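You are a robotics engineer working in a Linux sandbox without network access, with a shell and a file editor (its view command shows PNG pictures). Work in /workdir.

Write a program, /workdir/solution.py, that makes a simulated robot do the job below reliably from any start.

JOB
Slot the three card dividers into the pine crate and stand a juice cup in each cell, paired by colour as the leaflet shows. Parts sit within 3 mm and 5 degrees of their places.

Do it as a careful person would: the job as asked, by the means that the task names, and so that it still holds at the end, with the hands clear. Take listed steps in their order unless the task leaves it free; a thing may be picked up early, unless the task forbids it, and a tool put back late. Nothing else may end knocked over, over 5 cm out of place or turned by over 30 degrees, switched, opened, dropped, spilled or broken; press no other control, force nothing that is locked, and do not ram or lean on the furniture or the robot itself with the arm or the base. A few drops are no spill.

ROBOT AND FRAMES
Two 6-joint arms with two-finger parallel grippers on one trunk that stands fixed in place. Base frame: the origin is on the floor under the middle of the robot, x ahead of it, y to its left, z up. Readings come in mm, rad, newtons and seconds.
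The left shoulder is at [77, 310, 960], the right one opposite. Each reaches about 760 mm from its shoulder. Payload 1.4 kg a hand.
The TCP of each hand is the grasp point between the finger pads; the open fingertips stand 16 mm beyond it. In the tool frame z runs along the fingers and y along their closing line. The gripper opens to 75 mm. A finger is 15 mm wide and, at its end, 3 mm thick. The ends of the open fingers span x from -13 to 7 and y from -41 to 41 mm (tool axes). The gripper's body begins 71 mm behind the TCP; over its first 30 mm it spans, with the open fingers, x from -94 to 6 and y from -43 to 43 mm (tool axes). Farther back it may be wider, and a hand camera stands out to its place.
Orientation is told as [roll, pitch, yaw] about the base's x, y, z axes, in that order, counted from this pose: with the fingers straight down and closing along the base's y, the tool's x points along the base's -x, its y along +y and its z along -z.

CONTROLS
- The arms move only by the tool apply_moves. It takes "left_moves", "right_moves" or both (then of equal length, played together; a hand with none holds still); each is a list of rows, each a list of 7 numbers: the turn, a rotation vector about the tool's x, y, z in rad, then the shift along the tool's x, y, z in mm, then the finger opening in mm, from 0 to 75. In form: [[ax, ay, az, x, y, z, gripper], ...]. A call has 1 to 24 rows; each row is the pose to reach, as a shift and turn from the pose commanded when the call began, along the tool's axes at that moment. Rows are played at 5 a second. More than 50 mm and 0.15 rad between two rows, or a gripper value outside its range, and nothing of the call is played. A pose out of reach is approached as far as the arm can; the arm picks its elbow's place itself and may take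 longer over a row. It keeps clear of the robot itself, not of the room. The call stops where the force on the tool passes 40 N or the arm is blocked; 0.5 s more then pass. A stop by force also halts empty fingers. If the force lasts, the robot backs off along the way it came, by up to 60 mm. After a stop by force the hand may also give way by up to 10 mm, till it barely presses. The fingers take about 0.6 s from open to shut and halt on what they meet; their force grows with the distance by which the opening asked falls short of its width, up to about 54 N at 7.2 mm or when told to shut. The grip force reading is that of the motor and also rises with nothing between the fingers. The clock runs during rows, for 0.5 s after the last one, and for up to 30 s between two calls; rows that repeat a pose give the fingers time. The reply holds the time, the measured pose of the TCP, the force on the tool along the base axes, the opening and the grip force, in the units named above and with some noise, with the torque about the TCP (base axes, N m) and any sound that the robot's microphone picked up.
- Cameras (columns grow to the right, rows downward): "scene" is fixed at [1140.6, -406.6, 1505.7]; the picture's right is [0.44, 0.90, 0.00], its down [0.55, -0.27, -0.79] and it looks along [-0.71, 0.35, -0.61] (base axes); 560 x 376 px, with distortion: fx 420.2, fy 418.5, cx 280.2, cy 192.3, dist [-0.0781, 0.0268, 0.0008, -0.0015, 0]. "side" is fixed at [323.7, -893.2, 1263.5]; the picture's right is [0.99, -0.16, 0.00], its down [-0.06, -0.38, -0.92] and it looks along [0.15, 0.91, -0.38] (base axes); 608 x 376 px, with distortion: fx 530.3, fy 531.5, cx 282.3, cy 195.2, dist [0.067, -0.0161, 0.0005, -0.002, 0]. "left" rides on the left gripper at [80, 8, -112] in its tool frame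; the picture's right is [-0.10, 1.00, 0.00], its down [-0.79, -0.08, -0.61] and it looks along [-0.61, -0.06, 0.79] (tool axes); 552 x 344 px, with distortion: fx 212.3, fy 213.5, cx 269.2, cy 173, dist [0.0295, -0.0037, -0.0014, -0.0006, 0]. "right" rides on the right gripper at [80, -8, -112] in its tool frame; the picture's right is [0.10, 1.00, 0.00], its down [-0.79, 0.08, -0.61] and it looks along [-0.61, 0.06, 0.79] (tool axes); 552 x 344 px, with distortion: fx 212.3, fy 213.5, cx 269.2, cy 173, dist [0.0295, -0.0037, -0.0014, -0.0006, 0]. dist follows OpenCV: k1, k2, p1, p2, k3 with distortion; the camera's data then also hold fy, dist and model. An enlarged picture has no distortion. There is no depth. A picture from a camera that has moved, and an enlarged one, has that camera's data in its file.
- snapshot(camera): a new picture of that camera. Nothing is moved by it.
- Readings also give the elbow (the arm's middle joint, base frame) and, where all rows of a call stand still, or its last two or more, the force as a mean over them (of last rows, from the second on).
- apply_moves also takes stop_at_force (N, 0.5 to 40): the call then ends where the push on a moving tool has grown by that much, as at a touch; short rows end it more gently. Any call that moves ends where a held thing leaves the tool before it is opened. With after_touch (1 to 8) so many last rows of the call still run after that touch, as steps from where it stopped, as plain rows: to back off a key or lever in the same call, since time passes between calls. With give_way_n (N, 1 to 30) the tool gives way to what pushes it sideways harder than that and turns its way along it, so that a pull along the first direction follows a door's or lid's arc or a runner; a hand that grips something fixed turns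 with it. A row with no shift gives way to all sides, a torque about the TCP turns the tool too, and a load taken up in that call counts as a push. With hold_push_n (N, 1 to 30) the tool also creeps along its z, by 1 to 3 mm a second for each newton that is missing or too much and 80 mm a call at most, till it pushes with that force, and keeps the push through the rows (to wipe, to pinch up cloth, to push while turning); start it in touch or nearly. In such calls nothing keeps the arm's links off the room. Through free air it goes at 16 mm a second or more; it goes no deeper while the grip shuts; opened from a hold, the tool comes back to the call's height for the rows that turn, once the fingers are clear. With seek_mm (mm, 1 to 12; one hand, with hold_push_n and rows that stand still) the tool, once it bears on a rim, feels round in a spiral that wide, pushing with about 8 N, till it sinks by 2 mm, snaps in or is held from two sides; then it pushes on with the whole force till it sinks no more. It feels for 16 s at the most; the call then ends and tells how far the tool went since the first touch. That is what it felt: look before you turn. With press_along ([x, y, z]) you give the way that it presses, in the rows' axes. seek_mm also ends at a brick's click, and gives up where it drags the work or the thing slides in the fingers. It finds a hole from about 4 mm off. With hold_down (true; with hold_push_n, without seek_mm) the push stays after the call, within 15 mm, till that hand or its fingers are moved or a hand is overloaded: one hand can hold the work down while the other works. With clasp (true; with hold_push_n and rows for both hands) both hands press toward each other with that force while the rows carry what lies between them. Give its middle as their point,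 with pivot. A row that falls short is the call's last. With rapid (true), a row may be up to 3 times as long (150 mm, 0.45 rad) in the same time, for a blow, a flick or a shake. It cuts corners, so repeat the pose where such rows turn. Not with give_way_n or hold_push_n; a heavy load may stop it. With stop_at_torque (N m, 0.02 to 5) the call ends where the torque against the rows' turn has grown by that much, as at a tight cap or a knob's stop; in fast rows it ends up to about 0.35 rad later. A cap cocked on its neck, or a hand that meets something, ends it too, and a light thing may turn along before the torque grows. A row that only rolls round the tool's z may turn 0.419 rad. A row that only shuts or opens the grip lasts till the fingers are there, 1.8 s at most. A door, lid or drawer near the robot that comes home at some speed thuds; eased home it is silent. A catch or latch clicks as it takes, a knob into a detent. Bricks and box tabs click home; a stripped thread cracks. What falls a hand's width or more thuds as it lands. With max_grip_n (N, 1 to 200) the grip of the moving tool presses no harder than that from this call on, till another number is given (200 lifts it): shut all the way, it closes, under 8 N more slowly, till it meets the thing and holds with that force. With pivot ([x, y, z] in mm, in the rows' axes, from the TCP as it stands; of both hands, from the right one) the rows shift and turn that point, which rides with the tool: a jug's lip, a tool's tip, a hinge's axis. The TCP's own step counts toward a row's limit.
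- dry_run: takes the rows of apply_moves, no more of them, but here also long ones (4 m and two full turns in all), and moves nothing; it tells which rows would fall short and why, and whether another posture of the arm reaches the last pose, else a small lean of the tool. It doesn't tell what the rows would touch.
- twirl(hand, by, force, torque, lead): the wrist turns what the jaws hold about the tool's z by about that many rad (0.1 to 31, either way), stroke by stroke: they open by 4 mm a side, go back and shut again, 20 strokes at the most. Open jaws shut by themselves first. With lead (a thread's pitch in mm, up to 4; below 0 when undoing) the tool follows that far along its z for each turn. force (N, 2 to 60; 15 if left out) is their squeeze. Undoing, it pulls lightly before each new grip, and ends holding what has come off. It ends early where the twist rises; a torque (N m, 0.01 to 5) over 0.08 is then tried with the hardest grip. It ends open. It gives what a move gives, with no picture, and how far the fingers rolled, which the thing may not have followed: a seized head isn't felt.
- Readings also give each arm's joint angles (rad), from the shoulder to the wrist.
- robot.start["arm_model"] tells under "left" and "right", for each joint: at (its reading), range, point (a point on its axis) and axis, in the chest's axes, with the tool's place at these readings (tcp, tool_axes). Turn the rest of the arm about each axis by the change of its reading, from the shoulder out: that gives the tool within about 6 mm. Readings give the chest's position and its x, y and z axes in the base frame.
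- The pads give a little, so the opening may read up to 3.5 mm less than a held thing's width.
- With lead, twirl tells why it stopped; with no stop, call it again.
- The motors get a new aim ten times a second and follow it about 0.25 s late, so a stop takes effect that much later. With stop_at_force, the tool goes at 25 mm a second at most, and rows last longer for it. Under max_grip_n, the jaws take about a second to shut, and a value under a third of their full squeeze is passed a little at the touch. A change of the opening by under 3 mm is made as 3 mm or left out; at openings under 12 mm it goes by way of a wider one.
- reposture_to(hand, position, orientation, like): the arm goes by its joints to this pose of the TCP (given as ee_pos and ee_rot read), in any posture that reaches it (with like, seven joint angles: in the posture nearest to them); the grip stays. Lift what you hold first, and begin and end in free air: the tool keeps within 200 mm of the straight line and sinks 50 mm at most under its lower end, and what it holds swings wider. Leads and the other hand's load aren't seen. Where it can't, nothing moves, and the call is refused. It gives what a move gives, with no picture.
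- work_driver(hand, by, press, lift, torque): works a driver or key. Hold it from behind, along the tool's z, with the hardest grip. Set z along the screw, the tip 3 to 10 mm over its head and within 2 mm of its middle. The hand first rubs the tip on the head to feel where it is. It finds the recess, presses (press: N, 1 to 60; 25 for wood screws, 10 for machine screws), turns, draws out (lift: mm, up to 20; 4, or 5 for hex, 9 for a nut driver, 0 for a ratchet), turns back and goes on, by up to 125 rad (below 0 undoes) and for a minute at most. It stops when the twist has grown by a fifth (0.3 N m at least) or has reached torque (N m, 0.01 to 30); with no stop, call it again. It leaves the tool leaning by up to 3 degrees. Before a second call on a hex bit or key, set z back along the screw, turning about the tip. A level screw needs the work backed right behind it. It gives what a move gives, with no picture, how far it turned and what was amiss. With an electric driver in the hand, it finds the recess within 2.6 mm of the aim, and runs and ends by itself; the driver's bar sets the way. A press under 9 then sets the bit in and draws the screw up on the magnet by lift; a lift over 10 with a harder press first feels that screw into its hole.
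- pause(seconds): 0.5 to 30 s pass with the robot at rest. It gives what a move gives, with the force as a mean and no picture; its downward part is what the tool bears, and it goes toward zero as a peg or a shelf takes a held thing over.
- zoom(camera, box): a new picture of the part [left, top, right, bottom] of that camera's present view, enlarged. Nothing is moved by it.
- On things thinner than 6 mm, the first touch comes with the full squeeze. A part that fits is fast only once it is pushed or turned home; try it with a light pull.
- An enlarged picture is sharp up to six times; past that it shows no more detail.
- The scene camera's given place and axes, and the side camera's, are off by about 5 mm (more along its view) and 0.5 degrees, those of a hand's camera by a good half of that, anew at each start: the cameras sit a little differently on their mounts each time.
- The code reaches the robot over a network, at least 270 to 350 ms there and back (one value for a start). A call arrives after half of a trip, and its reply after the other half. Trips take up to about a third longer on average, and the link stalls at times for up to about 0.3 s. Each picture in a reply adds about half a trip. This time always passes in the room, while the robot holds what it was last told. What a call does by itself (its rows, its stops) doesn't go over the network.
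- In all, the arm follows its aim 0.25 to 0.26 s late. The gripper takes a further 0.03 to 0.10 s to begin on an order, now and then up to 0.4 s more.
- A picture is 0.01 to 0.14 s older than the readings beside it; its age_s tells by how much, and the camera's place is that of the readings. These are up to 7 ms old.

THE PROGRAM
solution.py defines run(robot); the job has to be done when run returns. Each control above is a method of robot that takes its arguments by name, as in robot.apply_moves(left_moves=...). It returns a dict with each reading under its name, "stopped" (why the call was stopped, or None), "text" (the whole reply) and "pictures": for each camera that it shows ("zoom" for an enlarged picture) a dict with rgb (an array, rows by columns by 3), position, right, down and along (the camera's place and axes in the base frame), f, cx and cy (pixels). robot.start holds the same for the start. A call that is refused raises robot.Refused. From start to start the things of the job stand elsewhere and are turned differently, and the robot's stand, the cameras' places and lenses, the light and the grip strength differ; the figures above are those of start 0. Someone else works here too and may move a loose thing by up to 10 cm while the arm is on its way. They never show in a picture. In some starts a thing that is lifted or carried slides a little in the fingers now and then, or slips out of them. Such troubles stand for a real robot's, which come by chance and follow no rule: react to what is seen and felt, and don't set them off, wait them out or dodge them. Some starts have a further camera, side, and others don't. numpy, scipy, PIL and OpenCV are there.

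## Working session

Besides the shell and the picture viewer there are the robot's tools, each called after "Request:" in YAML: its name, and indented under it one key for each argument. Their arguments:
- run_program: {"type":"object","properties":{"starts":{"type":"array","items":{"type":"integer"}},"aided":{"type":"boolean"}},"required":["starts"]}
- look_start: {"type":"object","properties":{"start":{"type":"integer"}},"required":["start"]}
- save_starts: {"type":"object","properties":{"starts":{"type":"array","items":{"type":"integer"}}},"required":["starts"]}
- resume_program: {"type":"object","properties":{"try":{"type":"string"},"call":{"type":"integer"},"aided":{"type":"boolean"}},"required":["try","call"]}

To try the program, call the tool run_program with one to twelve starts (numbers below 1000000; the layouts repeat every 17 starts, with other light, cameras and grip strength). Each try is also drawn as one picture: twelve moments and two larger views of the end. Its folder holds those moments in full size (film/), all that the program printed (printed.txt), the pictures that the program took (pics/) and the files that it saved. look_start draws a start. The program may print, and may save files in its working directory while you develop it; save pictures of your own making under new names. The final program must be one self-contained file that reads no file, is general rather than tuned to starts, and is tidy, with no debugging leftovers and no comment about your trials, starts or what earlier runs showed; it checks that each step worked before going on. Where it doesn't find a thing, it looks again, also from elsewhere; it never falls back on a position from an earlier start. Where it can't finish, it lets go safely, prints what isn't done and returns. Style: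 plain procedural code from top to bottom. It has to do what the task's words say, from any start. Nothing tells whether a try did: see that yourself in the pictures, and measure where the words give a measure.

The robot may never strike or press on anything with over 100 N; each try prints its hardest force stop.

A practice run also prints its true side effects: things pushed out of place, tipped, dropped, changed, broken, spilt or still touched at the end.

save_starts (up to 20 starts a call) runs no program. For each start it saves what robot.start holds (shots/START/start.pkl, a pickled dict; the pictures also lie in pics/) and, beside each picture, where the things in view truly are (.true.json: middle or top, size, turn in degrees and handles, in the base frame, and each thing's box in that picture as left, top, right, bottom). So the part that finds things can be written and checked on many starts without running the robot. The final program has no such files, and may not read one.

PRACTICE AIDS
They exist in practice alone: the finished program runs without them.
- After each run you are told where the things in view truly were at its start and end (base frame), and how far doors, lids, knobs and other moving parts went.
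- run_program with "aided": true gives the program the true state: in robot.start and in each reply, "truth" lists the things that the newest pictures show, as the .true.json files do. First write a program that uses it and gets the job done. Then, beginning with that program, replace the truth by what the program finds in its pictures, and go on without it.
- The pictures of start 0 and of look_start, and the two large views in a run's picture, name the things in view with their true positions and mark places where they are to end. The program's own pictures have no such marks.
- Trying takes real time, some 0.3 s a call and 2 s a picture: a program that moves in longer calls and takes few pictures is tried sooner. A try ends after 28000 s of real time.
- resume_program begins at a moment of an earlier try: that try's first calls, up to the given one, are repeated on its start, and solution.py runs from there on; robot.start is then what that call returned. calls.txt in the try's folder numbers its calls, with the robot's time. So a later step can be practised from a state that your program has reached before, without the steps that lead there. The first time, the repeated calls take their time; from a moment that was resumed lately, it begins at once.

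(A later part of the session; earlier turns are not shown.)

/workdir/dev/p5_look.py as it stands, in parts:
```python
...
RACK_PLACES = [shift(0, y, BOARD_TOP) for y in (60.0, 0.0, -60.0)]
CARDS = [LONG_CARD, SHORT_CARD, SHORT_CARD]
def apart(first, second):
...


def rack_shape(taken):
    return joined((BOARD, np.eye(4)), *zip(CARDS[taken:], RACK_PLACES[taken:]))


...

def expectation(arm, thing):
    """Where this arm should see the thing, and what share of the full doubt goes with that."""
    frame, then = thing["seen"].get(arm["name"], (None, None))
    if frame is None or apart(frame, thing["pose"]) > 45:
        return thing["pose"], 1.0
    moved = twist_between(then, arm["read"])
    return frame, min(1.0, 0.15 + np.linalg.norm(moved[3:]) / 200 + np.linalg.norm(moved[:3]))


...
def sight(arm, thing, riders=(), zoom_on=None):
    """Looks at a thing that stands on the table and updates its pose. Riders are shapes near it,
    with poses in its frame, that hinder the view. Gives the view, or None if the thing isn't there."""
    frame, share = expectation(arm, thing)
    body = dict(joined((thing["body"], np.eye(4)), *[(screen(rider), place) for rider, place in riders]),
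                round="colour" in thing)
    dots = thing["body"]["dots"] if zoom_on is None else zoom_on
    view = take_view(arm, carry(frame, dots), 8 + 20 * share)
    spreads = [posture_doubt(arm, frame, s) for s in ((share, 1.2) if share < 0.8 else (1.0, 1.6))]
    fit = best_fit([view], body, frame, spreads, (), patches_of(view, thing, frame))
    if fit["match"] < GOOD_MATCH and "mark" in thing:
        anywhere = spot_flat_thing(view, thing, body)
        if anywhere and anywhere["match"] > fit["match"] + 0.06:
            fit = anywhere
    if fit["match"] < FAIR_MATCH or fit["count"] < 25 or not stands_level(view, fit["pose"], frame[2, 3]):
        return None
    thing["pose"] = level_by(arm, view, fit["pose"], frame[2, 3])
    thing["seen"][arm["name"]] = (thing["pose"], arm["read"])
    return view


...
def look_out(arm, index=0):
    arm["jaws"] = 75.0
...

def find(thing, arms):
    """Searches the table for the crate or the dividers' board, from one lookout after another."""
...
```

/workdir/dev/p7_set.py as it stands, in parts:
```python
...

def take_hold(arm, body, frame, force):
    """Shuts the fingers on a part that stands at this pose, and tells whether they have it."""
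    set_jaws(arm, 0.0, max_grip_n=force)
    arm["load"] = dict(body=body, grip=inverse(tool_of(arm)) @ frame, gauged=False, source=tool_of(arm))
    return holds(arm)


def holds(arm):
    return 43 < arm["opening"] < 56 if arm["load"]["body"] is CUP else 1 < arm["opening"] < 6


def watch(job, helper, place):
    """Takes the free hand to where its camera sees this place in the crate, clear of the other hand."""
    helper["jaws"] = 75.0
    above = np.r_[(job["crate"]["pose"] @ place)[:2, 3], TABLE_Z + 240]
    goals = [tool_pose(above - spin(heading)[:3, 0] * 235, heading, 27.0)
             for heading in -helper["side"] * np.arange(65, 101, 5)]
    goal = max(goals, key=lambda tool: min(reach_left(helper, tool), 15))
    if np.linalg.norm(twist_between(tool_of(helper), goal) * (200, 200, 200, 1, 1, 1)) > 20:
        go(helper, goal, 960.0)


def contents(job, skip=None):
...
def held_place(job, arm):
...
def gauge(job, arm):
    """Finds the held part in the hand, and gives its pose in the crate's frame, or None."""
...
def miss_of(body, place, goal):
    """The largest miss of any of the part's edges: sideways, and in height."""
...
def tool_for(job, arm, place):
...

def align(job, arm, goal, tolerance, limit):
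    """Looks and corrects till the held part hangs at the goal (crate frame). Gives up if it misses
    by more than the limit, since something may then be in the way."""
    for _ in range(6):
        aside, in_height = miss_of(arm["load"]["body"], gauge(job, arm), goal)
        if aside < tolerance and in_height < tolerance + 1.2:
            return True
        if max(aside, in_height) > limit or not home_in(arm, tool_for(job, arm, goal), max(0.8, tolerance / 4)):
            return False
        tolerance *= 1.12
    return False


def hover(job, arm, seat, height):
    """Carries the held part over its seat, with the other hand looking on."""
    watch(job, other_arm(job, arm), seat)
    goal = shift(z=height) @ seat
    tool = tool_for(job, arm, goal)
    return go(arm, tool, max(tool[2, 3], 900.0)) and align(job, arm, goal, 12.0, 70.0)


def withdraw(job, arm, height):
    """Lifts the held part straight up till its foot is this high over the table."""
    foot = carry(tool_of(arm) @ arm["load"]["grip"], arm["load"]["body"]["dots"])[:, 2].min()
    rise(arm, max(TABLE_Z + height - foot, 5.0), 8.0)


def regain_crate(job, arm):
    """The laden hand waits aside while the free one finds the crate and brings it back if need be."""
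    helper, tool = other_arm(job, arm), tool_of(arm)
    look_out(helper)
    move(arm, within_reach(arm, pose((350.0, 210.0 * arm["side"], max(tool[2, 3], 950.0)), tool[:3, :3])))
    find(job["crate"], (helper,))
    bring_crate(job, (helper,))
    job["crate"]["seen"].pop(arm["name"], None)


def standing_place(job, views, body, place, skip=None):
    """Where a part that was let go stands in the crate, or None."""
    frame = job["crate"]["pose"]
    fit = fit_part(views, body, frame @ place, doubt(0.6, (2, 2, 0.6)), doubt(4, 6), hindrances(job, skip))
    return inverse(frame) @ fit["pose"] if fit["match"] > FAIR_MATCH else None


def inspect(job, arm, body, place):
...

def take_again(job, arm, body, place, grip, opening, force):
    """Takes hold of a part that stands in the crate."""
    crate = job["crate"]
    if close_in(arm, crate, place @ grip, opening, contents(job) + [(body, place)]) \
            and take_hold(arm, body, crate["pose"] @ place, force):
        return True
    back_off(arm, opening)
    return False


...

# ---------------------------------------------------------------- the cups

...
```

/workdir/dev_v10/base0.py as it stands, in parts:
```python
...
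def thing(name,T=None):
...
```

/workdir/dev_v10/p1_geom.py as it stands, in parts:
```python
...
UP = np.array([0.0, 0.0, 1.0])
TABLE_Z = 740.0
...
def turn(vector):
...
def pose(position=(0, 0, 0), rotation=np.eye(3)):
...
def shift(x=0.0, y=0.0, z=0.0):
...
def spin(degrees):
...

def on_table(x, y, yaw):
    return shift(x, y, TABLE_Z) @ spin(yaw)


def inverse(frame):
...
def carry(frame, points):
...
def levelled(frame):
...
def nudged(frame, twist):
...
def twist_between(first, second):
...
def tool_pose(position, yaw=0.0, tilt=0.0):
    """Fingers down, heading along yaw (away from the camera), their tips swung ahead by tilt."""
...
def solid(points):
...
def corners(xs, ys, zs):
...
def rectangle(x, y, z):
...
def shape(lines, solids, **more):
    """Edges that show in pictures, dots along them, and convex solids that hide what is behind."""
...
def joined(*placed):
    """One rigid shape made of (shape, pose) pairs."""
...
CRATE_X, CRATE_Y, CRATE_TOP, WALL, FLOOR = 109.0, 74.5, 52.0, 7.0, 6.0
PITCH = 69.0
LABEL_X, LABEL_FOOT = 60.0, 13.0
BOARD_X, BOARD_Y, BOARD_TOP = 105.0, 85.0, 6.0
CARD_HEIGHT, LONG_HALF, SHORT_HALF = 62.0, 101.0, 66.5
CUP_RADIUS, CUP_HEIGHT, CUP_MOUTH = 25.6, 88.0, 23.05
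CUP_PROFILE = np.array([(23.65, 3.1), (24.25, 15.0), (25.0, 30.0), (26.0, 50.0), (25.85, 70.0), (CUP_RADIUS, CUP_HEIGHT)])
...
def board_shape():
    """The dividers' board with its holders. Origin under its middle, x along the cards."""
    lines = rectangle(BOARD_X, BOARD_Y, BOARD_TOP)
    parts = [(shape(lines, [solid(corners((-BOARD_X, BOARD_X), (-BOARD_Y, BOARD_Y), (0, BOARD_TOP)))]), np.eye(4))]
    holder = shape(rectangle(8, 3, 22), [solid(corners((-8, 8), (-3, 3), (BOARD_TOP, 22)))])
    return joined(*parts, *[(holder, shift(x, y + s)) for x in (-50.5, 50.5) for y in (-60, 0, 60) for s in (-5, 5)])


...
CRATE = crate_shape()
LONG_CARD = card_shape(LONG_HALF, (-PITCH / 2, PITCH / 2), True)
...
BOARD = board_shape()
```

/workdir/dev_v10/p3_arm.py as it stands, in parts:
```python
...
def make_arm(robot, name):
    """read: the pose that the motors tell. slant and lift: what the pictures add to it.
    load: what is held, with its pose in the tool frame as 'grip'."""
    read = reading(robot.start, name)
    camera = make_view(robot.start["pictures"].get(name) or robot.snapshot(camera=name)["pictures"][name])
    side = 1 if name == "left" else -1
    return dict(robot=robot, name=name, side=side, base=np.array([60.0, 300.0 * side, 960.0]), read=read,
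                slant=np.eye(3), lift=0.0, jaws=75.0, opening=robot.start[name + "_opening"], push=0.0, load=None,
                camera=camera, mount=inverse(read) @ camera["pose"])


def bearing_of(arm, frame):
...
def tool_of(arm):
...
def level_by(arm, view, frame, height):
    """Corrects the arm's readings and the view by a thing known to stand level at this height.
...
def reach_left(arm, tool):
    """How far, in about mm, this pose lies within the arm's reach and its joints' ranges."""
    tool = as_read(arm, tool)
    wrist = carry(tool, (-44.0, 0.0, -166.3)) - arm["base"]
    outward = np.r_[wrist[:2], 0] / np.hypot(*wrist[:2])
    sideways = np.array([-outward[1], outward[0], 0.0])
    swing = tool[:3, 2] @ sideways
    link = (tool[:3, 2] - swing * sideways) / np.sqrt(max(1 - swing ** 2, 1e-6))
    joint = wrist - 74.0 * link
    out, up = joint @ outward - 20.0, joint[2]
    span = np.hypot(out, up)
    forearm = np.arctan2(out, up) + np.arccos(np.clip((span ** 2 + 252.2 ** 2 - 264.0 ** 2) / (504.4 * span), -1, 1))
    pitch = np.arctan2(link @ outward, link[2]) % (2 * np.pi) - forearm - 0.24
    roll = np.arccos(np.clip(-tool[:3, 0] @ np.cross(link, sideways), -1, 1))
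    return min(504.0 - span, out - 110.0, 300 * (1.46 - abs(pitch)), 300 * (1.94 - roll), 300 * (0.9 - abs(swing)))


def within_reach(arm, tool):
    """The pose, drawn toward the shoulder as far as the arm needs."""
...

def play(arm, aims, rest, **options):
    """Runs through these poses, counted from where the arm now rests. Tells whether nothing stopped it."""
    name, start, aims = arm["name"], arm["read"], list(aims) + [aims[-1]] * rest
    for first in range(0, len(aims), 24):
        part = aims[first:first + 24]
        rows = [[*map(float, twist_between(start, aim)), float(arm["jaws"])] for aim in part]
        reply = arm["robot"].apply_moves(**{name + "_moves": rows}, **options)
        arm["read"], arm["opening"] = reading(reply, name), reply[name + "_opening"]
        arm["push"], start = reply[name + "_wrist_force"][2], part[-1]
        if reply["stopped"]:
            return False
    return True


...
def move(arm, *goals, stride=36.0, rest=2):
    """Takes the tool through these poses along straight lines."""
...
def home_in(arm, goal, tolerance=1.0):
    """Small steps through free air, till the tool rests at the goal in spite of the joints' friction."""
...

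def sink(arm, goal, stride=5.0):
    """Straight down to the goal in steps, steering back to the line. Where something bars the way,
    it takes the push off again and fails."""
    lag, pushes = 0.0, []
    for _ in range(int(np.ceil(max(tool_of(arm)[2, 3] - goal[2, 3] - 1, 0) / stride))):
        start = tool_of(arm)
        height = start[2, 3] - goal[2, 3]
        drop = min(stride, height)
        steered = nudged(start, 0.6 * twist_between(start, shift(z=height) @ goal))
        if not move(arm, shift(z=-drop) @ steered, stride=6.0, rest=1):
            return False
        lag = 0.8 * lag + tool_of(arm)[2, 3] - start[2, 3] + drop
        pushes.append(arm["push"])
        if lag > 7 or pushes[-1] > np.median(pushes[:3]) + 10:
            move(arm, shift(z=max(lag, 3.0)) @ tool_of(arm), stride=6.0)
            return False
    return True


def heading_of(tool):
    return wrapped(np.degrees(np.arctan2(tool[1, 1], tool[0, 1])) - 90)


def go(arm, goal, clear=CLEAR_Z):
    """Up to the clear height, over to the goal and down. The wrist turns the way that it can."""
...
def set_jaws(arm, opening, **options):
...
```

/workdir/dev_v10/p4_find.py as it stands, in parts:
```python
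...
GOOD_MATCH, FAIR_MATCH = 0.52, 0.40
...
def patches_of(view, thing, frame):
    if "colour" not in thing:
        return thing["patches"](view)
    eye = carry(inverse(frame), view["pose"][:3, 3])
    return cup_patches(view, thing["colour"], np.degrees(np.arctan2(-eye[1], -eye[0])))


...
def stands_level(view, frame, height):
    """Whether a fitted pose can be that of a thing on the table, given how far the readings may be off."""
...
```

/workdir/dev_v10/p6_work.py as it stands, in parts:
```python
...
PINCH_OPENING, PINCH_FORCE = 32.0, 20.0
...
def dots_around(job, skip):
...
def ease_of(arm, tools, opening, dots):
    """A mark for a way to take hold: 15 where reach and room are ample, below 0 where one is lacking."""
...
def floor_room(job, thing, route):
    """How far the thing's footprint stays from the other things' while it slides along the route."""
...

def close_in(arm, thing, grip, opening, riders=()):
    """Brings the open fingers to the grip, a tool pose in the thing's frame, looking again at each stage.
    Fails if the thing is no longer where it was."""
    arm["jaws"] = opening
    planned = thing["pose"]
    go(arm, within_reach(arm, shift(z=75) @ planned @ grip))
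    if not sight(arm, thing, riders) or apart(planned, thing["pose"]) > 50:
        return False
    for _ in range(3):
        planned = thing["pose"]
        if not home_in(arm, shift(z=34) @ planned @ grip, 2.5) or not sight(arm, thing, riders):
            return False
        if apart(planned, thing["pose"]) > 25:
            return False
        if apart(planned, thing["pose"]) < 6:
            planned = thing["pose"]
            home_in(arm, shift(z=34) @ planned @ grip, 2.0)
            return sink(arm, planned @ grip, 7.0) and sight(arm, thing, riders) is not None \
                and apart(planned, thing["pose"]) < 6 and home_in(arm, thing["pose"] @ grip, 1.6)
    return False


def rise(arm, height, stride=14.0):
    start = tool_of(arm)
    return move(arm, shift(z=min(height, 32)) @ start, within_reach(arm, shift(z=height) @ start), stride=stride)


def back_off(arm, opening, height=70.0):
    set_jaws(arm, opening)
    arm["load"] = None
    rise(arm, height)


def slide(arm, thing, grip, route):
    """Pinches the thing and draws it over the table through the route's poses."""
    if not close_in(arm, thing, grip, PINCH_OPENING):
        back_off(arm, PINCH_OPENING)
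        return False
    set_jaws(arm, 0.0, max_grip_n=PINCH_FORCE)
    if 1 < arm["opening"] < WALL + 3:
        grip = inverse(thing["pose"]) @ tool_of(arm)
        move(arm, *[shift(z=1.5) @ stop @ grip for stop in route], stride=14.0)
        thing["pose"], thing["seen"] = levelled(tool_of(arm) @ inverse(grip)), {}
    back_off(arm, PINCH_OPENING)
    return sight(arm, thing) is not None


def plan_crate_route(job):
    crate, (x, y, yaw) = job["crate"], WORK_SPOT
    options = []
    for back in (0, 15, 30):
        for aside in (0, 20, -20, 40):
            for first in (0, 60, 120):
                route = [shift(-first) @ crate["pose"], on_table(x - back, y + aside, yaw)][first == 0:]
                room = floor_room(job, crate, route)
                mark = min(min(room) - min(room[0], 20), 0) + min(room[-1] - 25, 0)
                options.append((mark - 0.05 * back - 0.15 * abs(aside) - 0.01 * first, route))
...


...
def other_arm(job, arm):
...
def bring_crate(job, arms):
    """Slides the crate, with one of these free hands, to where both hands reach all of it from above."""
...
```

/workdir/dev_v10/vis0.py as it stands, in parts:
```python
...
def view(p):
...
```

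View /workdir/v/a.png

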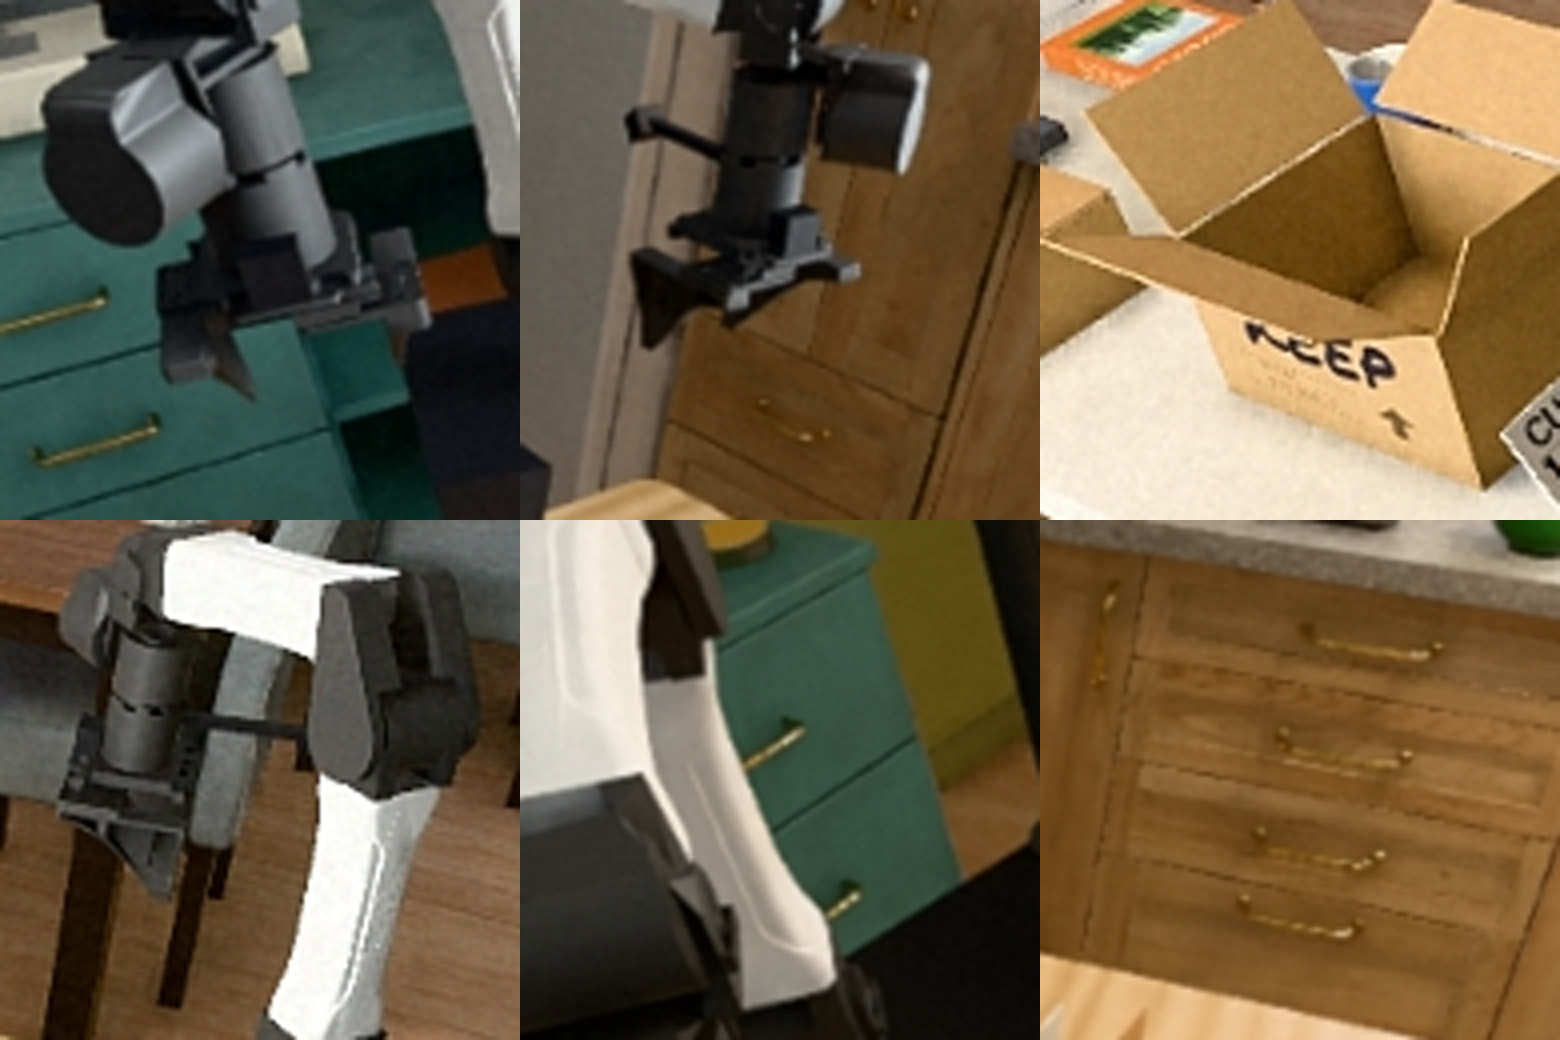

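```bash
cd /workdir/dev; python3 - <<'E'
def sub(f,a,b,n=1):
    s=open(f).read(); assert s.count(a)>=1,(f,a); open(f,'w').write(s.replace(a,b) if n==0 else s.replace(a,b,n))
def between(f,a,b,new):
    s=open(f).read(); i=s.index(a); j=s.index(b,i) if b else len(s); open(f,'w').write(s[:i]+new+s[j:])
# geometry
sub('p1_geom.py','''def on_table(''','''def roll(degrees):
    return pose(rotation=turn((np.radians(degrees), 0, 0)))


def on_table(''')
sub('p1_geom.py','''BOARD_X, BOARD_Y, BOARD_TOP = 105.0, 85.0, 6.0
''','''BOARD_X, BOARD_Y, BOARD_TOP = 105.0, 85.0, 6.0
HOLDER_X, HOLDER_TOP, HOLDER_WIDTH = 50.5, 22.0, 16.0
''')
sub('p1_geom.py','''    holder = shape(rectangle(8, 3, 22), [solid(corners((-8, 8), (-3, 3), (BOARD_TOP, 22)))])
    return joined(*parts, *[(holder, shift(x, y + s)) for x in (-50.5, 50.5) for y in (-60, 0, 60) for s in (-5, 5)])
''','''    holder = shape(rectangle(8, 3, HOLDER_TOP), [solid(corners((-8, 8), (-3, 3), (BOARD_TOP, HOLDER_TOP)))])
    places = [shift(x, y + s) for x in (-HOLDER_X, HOLDER_X) for y in (-60, 0, 60) for s in (-5, 5)]
    return joined(*parts, *[(holder, place) for place in places])
''')
# arms
sub('p3_arm.py','''    load: what is held, with its pose in the tool frame as 'grip'."""''','''    load: what is held, with its pose in the tool frame as 'grip'. had: where the load last was."""''')
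sub('p3_arm.py','''opening=robot.start[name + "_opening"], push=0.0, load=None,
                camera=camera,''','''opening=robot.start[name + "_opening"], force=np.zeros(3),
                load=None, had=None, camera=camera,''')
sub('p3_arm.py','''    roll = np.arccos(np.clip(-tool[:3, 0] @ np.cross(link, sideways), -1, 1))
    return min(504.0 - span, out - 110.0, 300 * (1.46 - abs(pitch)), 300 * (1.94 - roll), 300 * (0.9 - abs(swing)))''','''    twist = np.arccos(np.clip(-tool[:3, 0] @ np.cross(link, sideways), -1, 1))
    return min(504.0 - span, out - 110.0, 300 * (1.46 - abs(pitch)), 300 * (1.94 - twist), 300 * (0.9 - abs(swing)))''')
sub('p3_arm.py','''def play(arm,''','''def holds(arm):
    return arm["load"] is not None and abs(arm["opening"] - arm["load"]["width"]) < 1.2 + arm["load"]["width"] / 8


def play(arm,''')
sub('p3_arm.py','''        arm["push"], start = reply[name + "_wrist_force"][2], part[-1]
        if reply["stopped"]:
            return False
''','''        arm["force"], start = np.array(reply[name + "_wrist_force"]), part[-1]
        slipped = arm["load"] is not None and "left the tool" in (reply["stopped"] or "")
        if slipped or holds(arm):
            arm["had"] = tool_of(arm) @ arm["load"]["grip"]
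        if slipped:
            arm["load"] = None
        if reply["stopped"]:
            return False
''')
between('p3_arm.py','def sink(','def heading_of','''def sink(arm, goal, stride=5.0, up=UP):
    """Straight down to the goal in steps, steering back to the line. Where something bars the way,
    it takes the push off again and fails."""
    lag, pushes = 0.0, []
    for _ in range(int(np.ceil(max((tool_of(arm) - goal)[:3, 3] @ up - 1, 0) / stride))):
        start = tool_of(arm)
        height = (start - goal)[:3, 3] @ up
        drop = min(stride, height)
        steered = nudged(start, 0.6 * twist_between(start, pose(up * height) @ goal))
        if not move(arm, pose(up * -drop) @ steered, stride=6.0, rest=1):
            return False
        lag = 0.8 * lag + (tool_of(arm) - start)[:3, 3] @ up + drop
        pushes.append(arm["force"] @ up)
        if lag > 7 or pushes[-1] > np.median(pushes[:3]) + 10:
            move(arm, pose(up * max(lag, 3.0)) @ tool_of(arm), stride=6.0)
            return False
    return True


def feel_down(arm, depth, up):
    """Lowers the fingertips in small steps. Where they meet something, they stay barely in touch with it."""
    top, shortfalls = tool_of(arm), []
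    for step in range(int(depth / 1.5) + 3):
        start = tool_of(arm)
        gone = (top - start)[:3, 3] @ up
        if gone > depth - 0.7:
            return
        steered = nudged(start, 0.3 * twist_between(start, pose(up * -gone) @ top))
        move(arm, pose(up * -1.5) @ steered, stride=6.0, rest=1)
        shortfalls.append(1.5 - (start - tool_of(arm))[:3, 3] @ up)
        if step > 2 and sum(shortfalls[-2:]) > 2.2:
            move(arm, pose(up * sum(shortfalls[-3:])) @ tool_of(arm), stride=6.0)
            return


''')
# looking
between('p5_look.py','def rack_shape','def expectation','''def rack_shape(cards):
    return joined((BOARD, np.eye(4)), *[(card["body"], card["slot"]) for card in cards if card["slot"] is not None])


def make_job(robot):
    """'seen' holds, for each arm, where it last saw a thing and how the arm then stood.
    A divider either stands in a slot of the board, or has fallen near a known pose."""
    cards = [dict(body=body, slot=slot, fallen=None) for body, slot in zip(CARDS, RACK_PLACES)]
    crate = dict(name="crate", body=CRATE, pose=None, patches=crate_patches, mark=(0, -CRATE_Y, 40),
                 half=(CRATE_X, CRATE_Y), handle=WALL, seen={})
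    rack = dict(name="dividers' board", body=rack_shape(cards), pose=None, patches=rack_patches,
                mark=(0, -40, BOARD_TOP), half=(BOARD_X, BOARD_Y), handle=HOLDER_WIDTH, seen={})
    return dict(left=make_arm(robot, "left"), right=make_arm(robot, "right"), crate=crate, rack=rack, cards=cards,
                cups=[], cups_at=None, cards_in=[], cups_in={}, recoils=[np.zeros(2)])


''')
sub('p5_look.py','''    """Looks at a thing that stands on the table and updates its pose. Riders are shapes near it,
    with poses in its frame, that hinder the view. Gives the view, or None if the thing isn't there."""''','''    """Looks at a thing and updates its pose. Unless it is marked as loose, it stands level on the table.
    Riders are shapes near it, with poses in its frame, that hinder the view.
    Gives the view, or None if the thing isn't there."""''')
sub('p5_look.py','''    if fit["match"] < FAIR_MATCH or fit["count"] < 25 or not stands_level(view, fit["pose"], frame[2, 3]):
        return None
    thing["pose"] = level_by(arm, view, fit["pose"], frame[2, 3])
''','''    if fit["match"] < FAIR_MATCH or fit["count"] < 25 \\
            or not ("loose" in thing or stands_level(view, fit["pose"], frame[2, 3])):
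        return None
    thing["pose"] = fit["pose"] if "loose" in thing else level_by(arm, view, fit["pose"], frame[2, 3])
''')
sub('p4_find.py','''        return thing["patches"](view)
''','''        return thing["patches"](view) if "patches" in thing else ()
''')
between('p6_work.py','def close_in','def rise(','''def close_in(arm, thing, grip, opening, riders=(), above=34.0):
    """Brings the open fingers down the thing's z axis to the grip, a tool pose in the thing's frame,
    looking again at each stage. Fails if the thing is no longer where it was."""
    arm["jaws"] = opening
    planned, over_grip = thing["pose"], shift(z=above) @ grip
    go(arm, within_reach(arm, planned @ shift(z=41) @ over_grip))
    if not sight(arm, thing, riders) or apart(planned, thing["pose"]) > 50:
        return False
    for _ in range(3):
        planned = thing["pose"]
        if not home_in(arm, planned @ over_grip, 2.5) or not sight(arm, thing, riders):
            return False
        if apart(planned, thing["pose"]) > 25:
            return False
        if apart(planned, thing["pose"]) < 6:
            planned = thing["pose"]
            home_in(arm, planned @ over_grip, 2.0)
            return sink(arm, planned @ grip, 7.0, planned[:3, 2]) and sight(arm, thing, riders) is not None \\
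                and apart(planned, thing["pose"]) < 6 and home_in(arm, thing["pose"] @ grip, 1.6)
    return False


''')
between('p6_work.py','def back_off','def plan_crate_route','''def back_off(arm, opening, height=70.0):
    arm["load"] = None
    set_jaws(arm, opening)
    rise(arm, height)


def slide(arm, thing, grip, route):
    """Pinches the thing and draws it over the table through the route's poses."""
    opening, above = thing["handle"] + 24, 88 - grip[2, 3]
    if not close_in(arm, thing, grip, opening, (), above):
        back_off(arm, opening, above + 36)
        return False
    set_jaws(arm, 0.0, max_grip_n=PINCH_FORCE + thing["handle"])
    if abs(arm["opening"] - thing["handle"]) < 4:
        grip = inverse(thing["pose"]) @ tool_of(arm)
        move(arm, *[shift(z=1.5) @ stop @ grip for stop in route], stride=14.0)
        thing["pose"], thing["seen"] = levelled(tool_of(arm) @ inverse(grip)), {}
    back_off(arm, opening, above + 36)
    return sight(arm, thing) is not None


''')
sub('p6_work.py','''    return move(arm, shift(z=min(height, 32)) @ start, within_reach(arm, shift(z=height) @ start), stride=stride)''','''    straight = min(height, max(32.0, height - 40))
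    return move(arm, shift(z=straight) @ start, within_reach(arm, shift(z=height) @ start), stride=stride)''')
# setting parts
between('p7_set.py','def take_hold','def watch(','''def take_hold(arm, body, frame, width, force):
    """Shuts the fingers on a part that stands at this pose, and tells whether they have it."""
    set_jaws(arm, 0.0, max_grip_n=force)
    arm["load"] = dict(body=body, width=width, grip=inverse(tool_of(arm)) @ frame, gauged=False, source=tool_of(arm))
    arm["had"] = frame
    return holds(arm)


''')
between('p7_set.py','def take_again','# ---------------------------------------------------------------- the cups','''def take_again(job, arm, body, place, grip, opening, width, force):
    """Takes hold of a part that stands in the crate."""
    crate = job["crate"]
    if close_in(arm, crate, place @ grip, opening, contents(job) + [(body, place)]) \\
            and take_hold(arm, body, crate["pose"] @ place, width, force):
        return True
    back_off(arm, opening)
    return False


# ---------------------------------------------------------------- the dividers

CARD_PLACES = [shift(z=FLOOR), shift(PITCH / 2, 0, FLOOR) @ spin(90), shift(-PITCH / 2, 0, FLOOR) @ spin(90)]
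CARD_NAMES = ["long divider", "first short divider", "second short divider"]
CARD_PINCHED = 2.6


def face_grip(body, x=None, tilt=15.0):
    """The fingers on a card's faces, at its top edge; on a short card, clear of where it crosses the long one."""
    return tool_pose(((0 if body is LONG_CARD else -36) if x is None else x, 0, CARD_HEIGHT - 6), 0, tilt)


def card_seat(arm, index):
    """The card's place, the way round in which this hand holds it."""
    return CARD_PLACES[index] @ spin(180 if index == 0 and arm["side"] < 0 else 0)


def plan_card_grip(job, card, frame):
    """The better of the two ways round to take a card, if its board stands at this pose."""
    dots, options = dots_around(job, job["rack"]), []
    for flip in (0, 180):
        grip = card["slot"] @ spin(flip) @ face_grip(card["body"])
        tools = [frame @ grip, shift(z=45) @ frame @ grip]
        options.append((ease_of(job["left"], tools, PINCH_OPENING, dots) - 0.01 * flip, grip))
    return max(options, key=lambda option: option[0])


def slide_rack(job, goal):
    """Draws the dividers' board by one of its nearest holders."""
    arm, rack = job["left"], job["rack"]
    dots, options = dots_around(job, rack), []
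    for flip in (0, 180):
        for x in (-HOLDER_X, HOLDER_X):
            for tilt in (5, 15):
                grip = RACK_PLACES[2] @ shift(x) @ spin(flip) @ tool_pose((-3, 0, HOLDER_TOP), 0, tilt)
                tools = [stop @ grip for stop in (rack["pose"], shift(z=60) @ rack["pose"], goal)]
                options.append((ease_of(arm, tools, PINCH_OPENING + 8, dots) + 0.1 * tilt, grip))
    if not slide(arm, rack, max(options, key=lambda option: option[0])[1], [goal]):
        find(rack, (arm,))


def draw_rack_near(job, ease_at):
    """Slides the dividers' board toward the left shoulder, as far as ease_at, a mark for its pose, asks for."""
    rack, options = job["rack"], []
    for length in range(20, 190, 15):
        for bearing in bearing_of(job["left"], rack["pose"]) + np.array([0, -20, 20]):
            goal = pose(spin(bearing)[:3, 0] * -length) @ rack["pose"]
            options.append((min(ease_at(goal), floor_room(job, rack, [goal])[-1] - 20, 7) - 0.02 * length, goal))
    rack.setdefault("home", rack["pose"])
    slide_rack(job, max(options, key=lambda option: option[0])[1])


def return_rack(job):
    rack = job["rack"]
    for _ in range(3):
        if "home" not in rack or apart(rack["pose"], rack["home"]) < 25:
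            return
        away = rack["pose"][:3, 3] - rack["home"][:3, 3]
        slide_rack(job, pose(away * 10 / np.linalg.norm(away)) @ rack["home"])


def take_card(job, card):
    """Draws a card out of its slot in the board with the left hand."""
    arm, rack, body = job["left"], job["rack"], card["body"]
    for _ in range(5):
        for _ in range(3):
            if plan_card_grip(job, card, rack["pose"])[0] <= 0:
                draw_rack_near(job, lambda frame: plan_card_grip(job, card, frame)[0])
        grip = plan_card_grip(job, card, rack["pose"])[1]
        if close_in(arm, rack, grip, PINCH_OPENING):
            card["slot"] = None
            rack["body"] = rack_shape(job["cards"])
            if take_hold(arm, body, rack["pose"] @ grip @ inverse(face_grip(body)), CARD_PINCHED, PINCH_FORCE):
                rise(arm, 32.0, 8.0)
            return arm
        back_off(arm, PINCH_OPENING)
        find(rack, (arm,))
    raise RuntimeError("a divider could not be taken from its board")


def lower_card(job, arm, index):
    """Lowers the held card from over the crate. Tells whether it is so deep in its grooves that it can be let go."""
    body, seat = CARDS[index], card_seat(arm, index)
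    if index > 0 and not (line_up(job, arm, shift(z=CARD_HEIGHT + 5) @ seat, 2.0, 15.0)
                          and sink(arm, tool_for(job, arm, shift(z=51) @ seat))):
        return False
    if not line_up(job, arm, shift(z=50) @ seat, 1.4, 8.0 if index else 15.0):
        return False
    if index == 0:
        in_grooves = shift(z=32) @ seat
        sink(arm, tool_for(job, arm, in_grooves), 4.0)
        aside, in_height = miss_of(body, gauge(job, arm), in_grooves)
        if aside > 3.5 or in_height > 8:
            return False
    sink(arm, tool_for(job, arm, shift(z=1) @ seat), 4.0)
    aside, in_height = miss_of(body, gauge(job, arm), seat)
    return aside < 5 and in_height < 28


def insert_card(job, arm, index):
    """Slots the held card in, lets go, and takes it up again if it isn't home. Fails if it is lost."""
    body, seat = CARDS[index], card_seat(arm, index)
    for _ in range(6):
        if not holds(arm):
            return False
        if not hover(job, arm, seat, 88.0 if index else 72.0):
            regain_crate(job, arm, 105.0)
            continue
        if lower_card(job, arm, index):
            place = held_place(job, arm)
            back_off(arm, 24.0, 45.0)
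            place = inspect(job, arm, body, place if place[2, 3] > FLOOR + 28 else seat)
            if max(miss_of(body, place, seat)) < 2.6:
                return True
            if place is None or not take_again(job, arm, body, place, face_grip(body), 24.0, CARD_PINCHED, PINCH_FORCE):
                return False
        withdraw(arm, 85.0)
    raise RuntimeError("the %s would not go into its grooves" % CARD_NAMES[index])


''')
between('p7_set.py','def align(','def standing_place','''def align(job, arm, goal, tolerance, limit):
    """Looks and corrects till the held part hangs at the goal (crate frame). Gives up if it misses
    by more than the limit, since something may then be in the way."""
    for _ in range(6):
        place = gauge(job, arm)
        if place is None:
            return False
        aside, in_height = miss_of(arm["load"]["body"], place, goal)
        if aside < tolerance and in_height < tolerance + 1.2:
            return True
        if max(aside, in_height) > limit or not home_in(arm, tool_for(job, arm, goal), max(0.8, tolerance / 4)):
            return False
        tolerance *= 1.12
    return False


def line_up(job, arm, goal, tolerance, limit):
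    return home_in(arm, tool_for(job, arm, goal), 0.65 * tolerance) and align(job, arm, goal, tolerance, limit)


def hover(job, arm, seat, height):
    """Carries the held part over its seat, with the other hand looking on."""
    watch(job, other_arm(job, arm), seat)
    goal = shift(z=height) @ seat
    tool = tool_for(job, arm, goal)
    return go(arm, tool, max(tool[2, 3], 900.0)) and align(job, arm, goal, 12.0, 70.0)


def foot_height(arm, tool):
    return carry(tool @ arm["load"]["grip"], arm["load"]["body"]["dots"])[:, 2].min() - TABLE_Z


def withdraw(arm, height):
    """Lifts the held part straight up till its foot is this high over the table."""
    if holds(arm):
        rise(arm, max(height - foot_height(arm, tool_of(arm)), 5.0), 8.0)


def regain_crate(job, arm, height):
    """The laden hand rises and waits aside while the free one finds the crate and brings it back if need be."""
    withdraw(arm, height)
    if not holds(arm):
        return
    helper, tool = other_arm(job, arm), tool_of(arm)
    look_out(helper)
    move(arm, within_reach(arm, pose((350.0, 210.0 * arm["side"], max(tool[2, 3], 950.0)), tool[:3, :3])))
    find(job["crate"], (helper,))
    bring_crate(job, (helper,))
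    job["crate"]["seen"].pop(arm["name"], None)


''')
E
sed -n '/^def take_cup/,$p' p7_set.py | head -5; grep -n "left the tool" ../runs/010_*/log.txt | cut -c1-420
```

```text
def take_cup(job):
    """Takes the nearest cup and tells its cell; the far row is filled first."""
    arm = job["right"]
    for attempt in range(8):
        if not job["cups"]:
../runs/010_start14/log.txt:240:   !! STOP 289 stopped in row 11 (right hand): the held thing left the tool; the commanded pose is now the measured one time: 491.1 | left_ee_pos: [264.7, 289.8, 1050.4] | left_ee_rot: [-0.028, -0.283, 0.012] | left_wrist_force: [1.5, -0.9, 2.4] | left_mean force: [1.51, -0.57, 1.34] | left_moment: [0.01, -0.03, 0.03] | left_opening: 74.9 | left_grip_force: 0.1 | left_joint angles: [0.
../runs/010_start14/log.txt:580:   !! STOP 678 stopped in row 9 (right hand): the held thing left the tool; the commanded pose is now the measured one time: 1092.1 | left_ee_pos: [214.5, 156.9, 975.3] | left_ee_rot: [-0.019, -0.475, -1.115] | left_wrist_force: [0.0, 0.5, 0.3] | left_moment: [0.02, -0.01, -0.01] | left_opening: 74.9 | left_grip_force: 0.1 | left_joint angles: [0.654, -0.489, 0.0, 2.229, 0.977, 1.349, 
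../runs/010_start2/log.txt:369:   !! STOP 425 stopped in row 8 (right hand): the held thing left the tool; the commanded pose is now the measured one time: 732.1 | left_ee_pos: [250.4, 298.0, 977.3] | left_ee_rot: [0.047, -0.437, -1.33] | left_wrist_force: [1.0, 0.4, 0.9] | left_moment: [0.04, 0.02, 0.08] | left_opening: 75.0 | left_grip_force: 0.1 | left_joint angles: [-0.145, -0.393, 0.0, 2.138, 1.3, 1.141, -1.443]
../runs/010_start5/log.txt:345:   !! STOP 393 stopped in row 10 (right hand): the held thing left the tool; the commanded pose is now the measured one time: 642.6 | left_ee_pos: [289.9, 143.8, 975.6] | left_ee_rot: [0.007, -0.379, -1.136] | left_wrist_force: [-1.1, 0.6, 0.9] | left_mean force: [0.04, 0.14, 1.08] | left_moment: [-0.01, 0.01, 0.06] | left_opening: 74.9 | left_grip_force: 0.1 | left_joint angles: [0.56,
../runs/010_start9/log.txt:112:   !! STOP 140 stopped in row 5 (left hand): the held thing left the tool; the commanded pose is now the measured one time: 228.7 | left_ee_pos: [413.6, 546.0, 904.8] | left_ee_rot: [0.02, -0.293, -1.098] | left_wrist_force: [0.2, 0.5, -0.8] | left_moment: [0.02, -0.01, -0.02] | left_opening: 0.0 | left_grip_force: 0.0 | left_joint angles: [-0.623, 0.648, 0.0, 1.243, 1.278, 1.278, -1.72
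```

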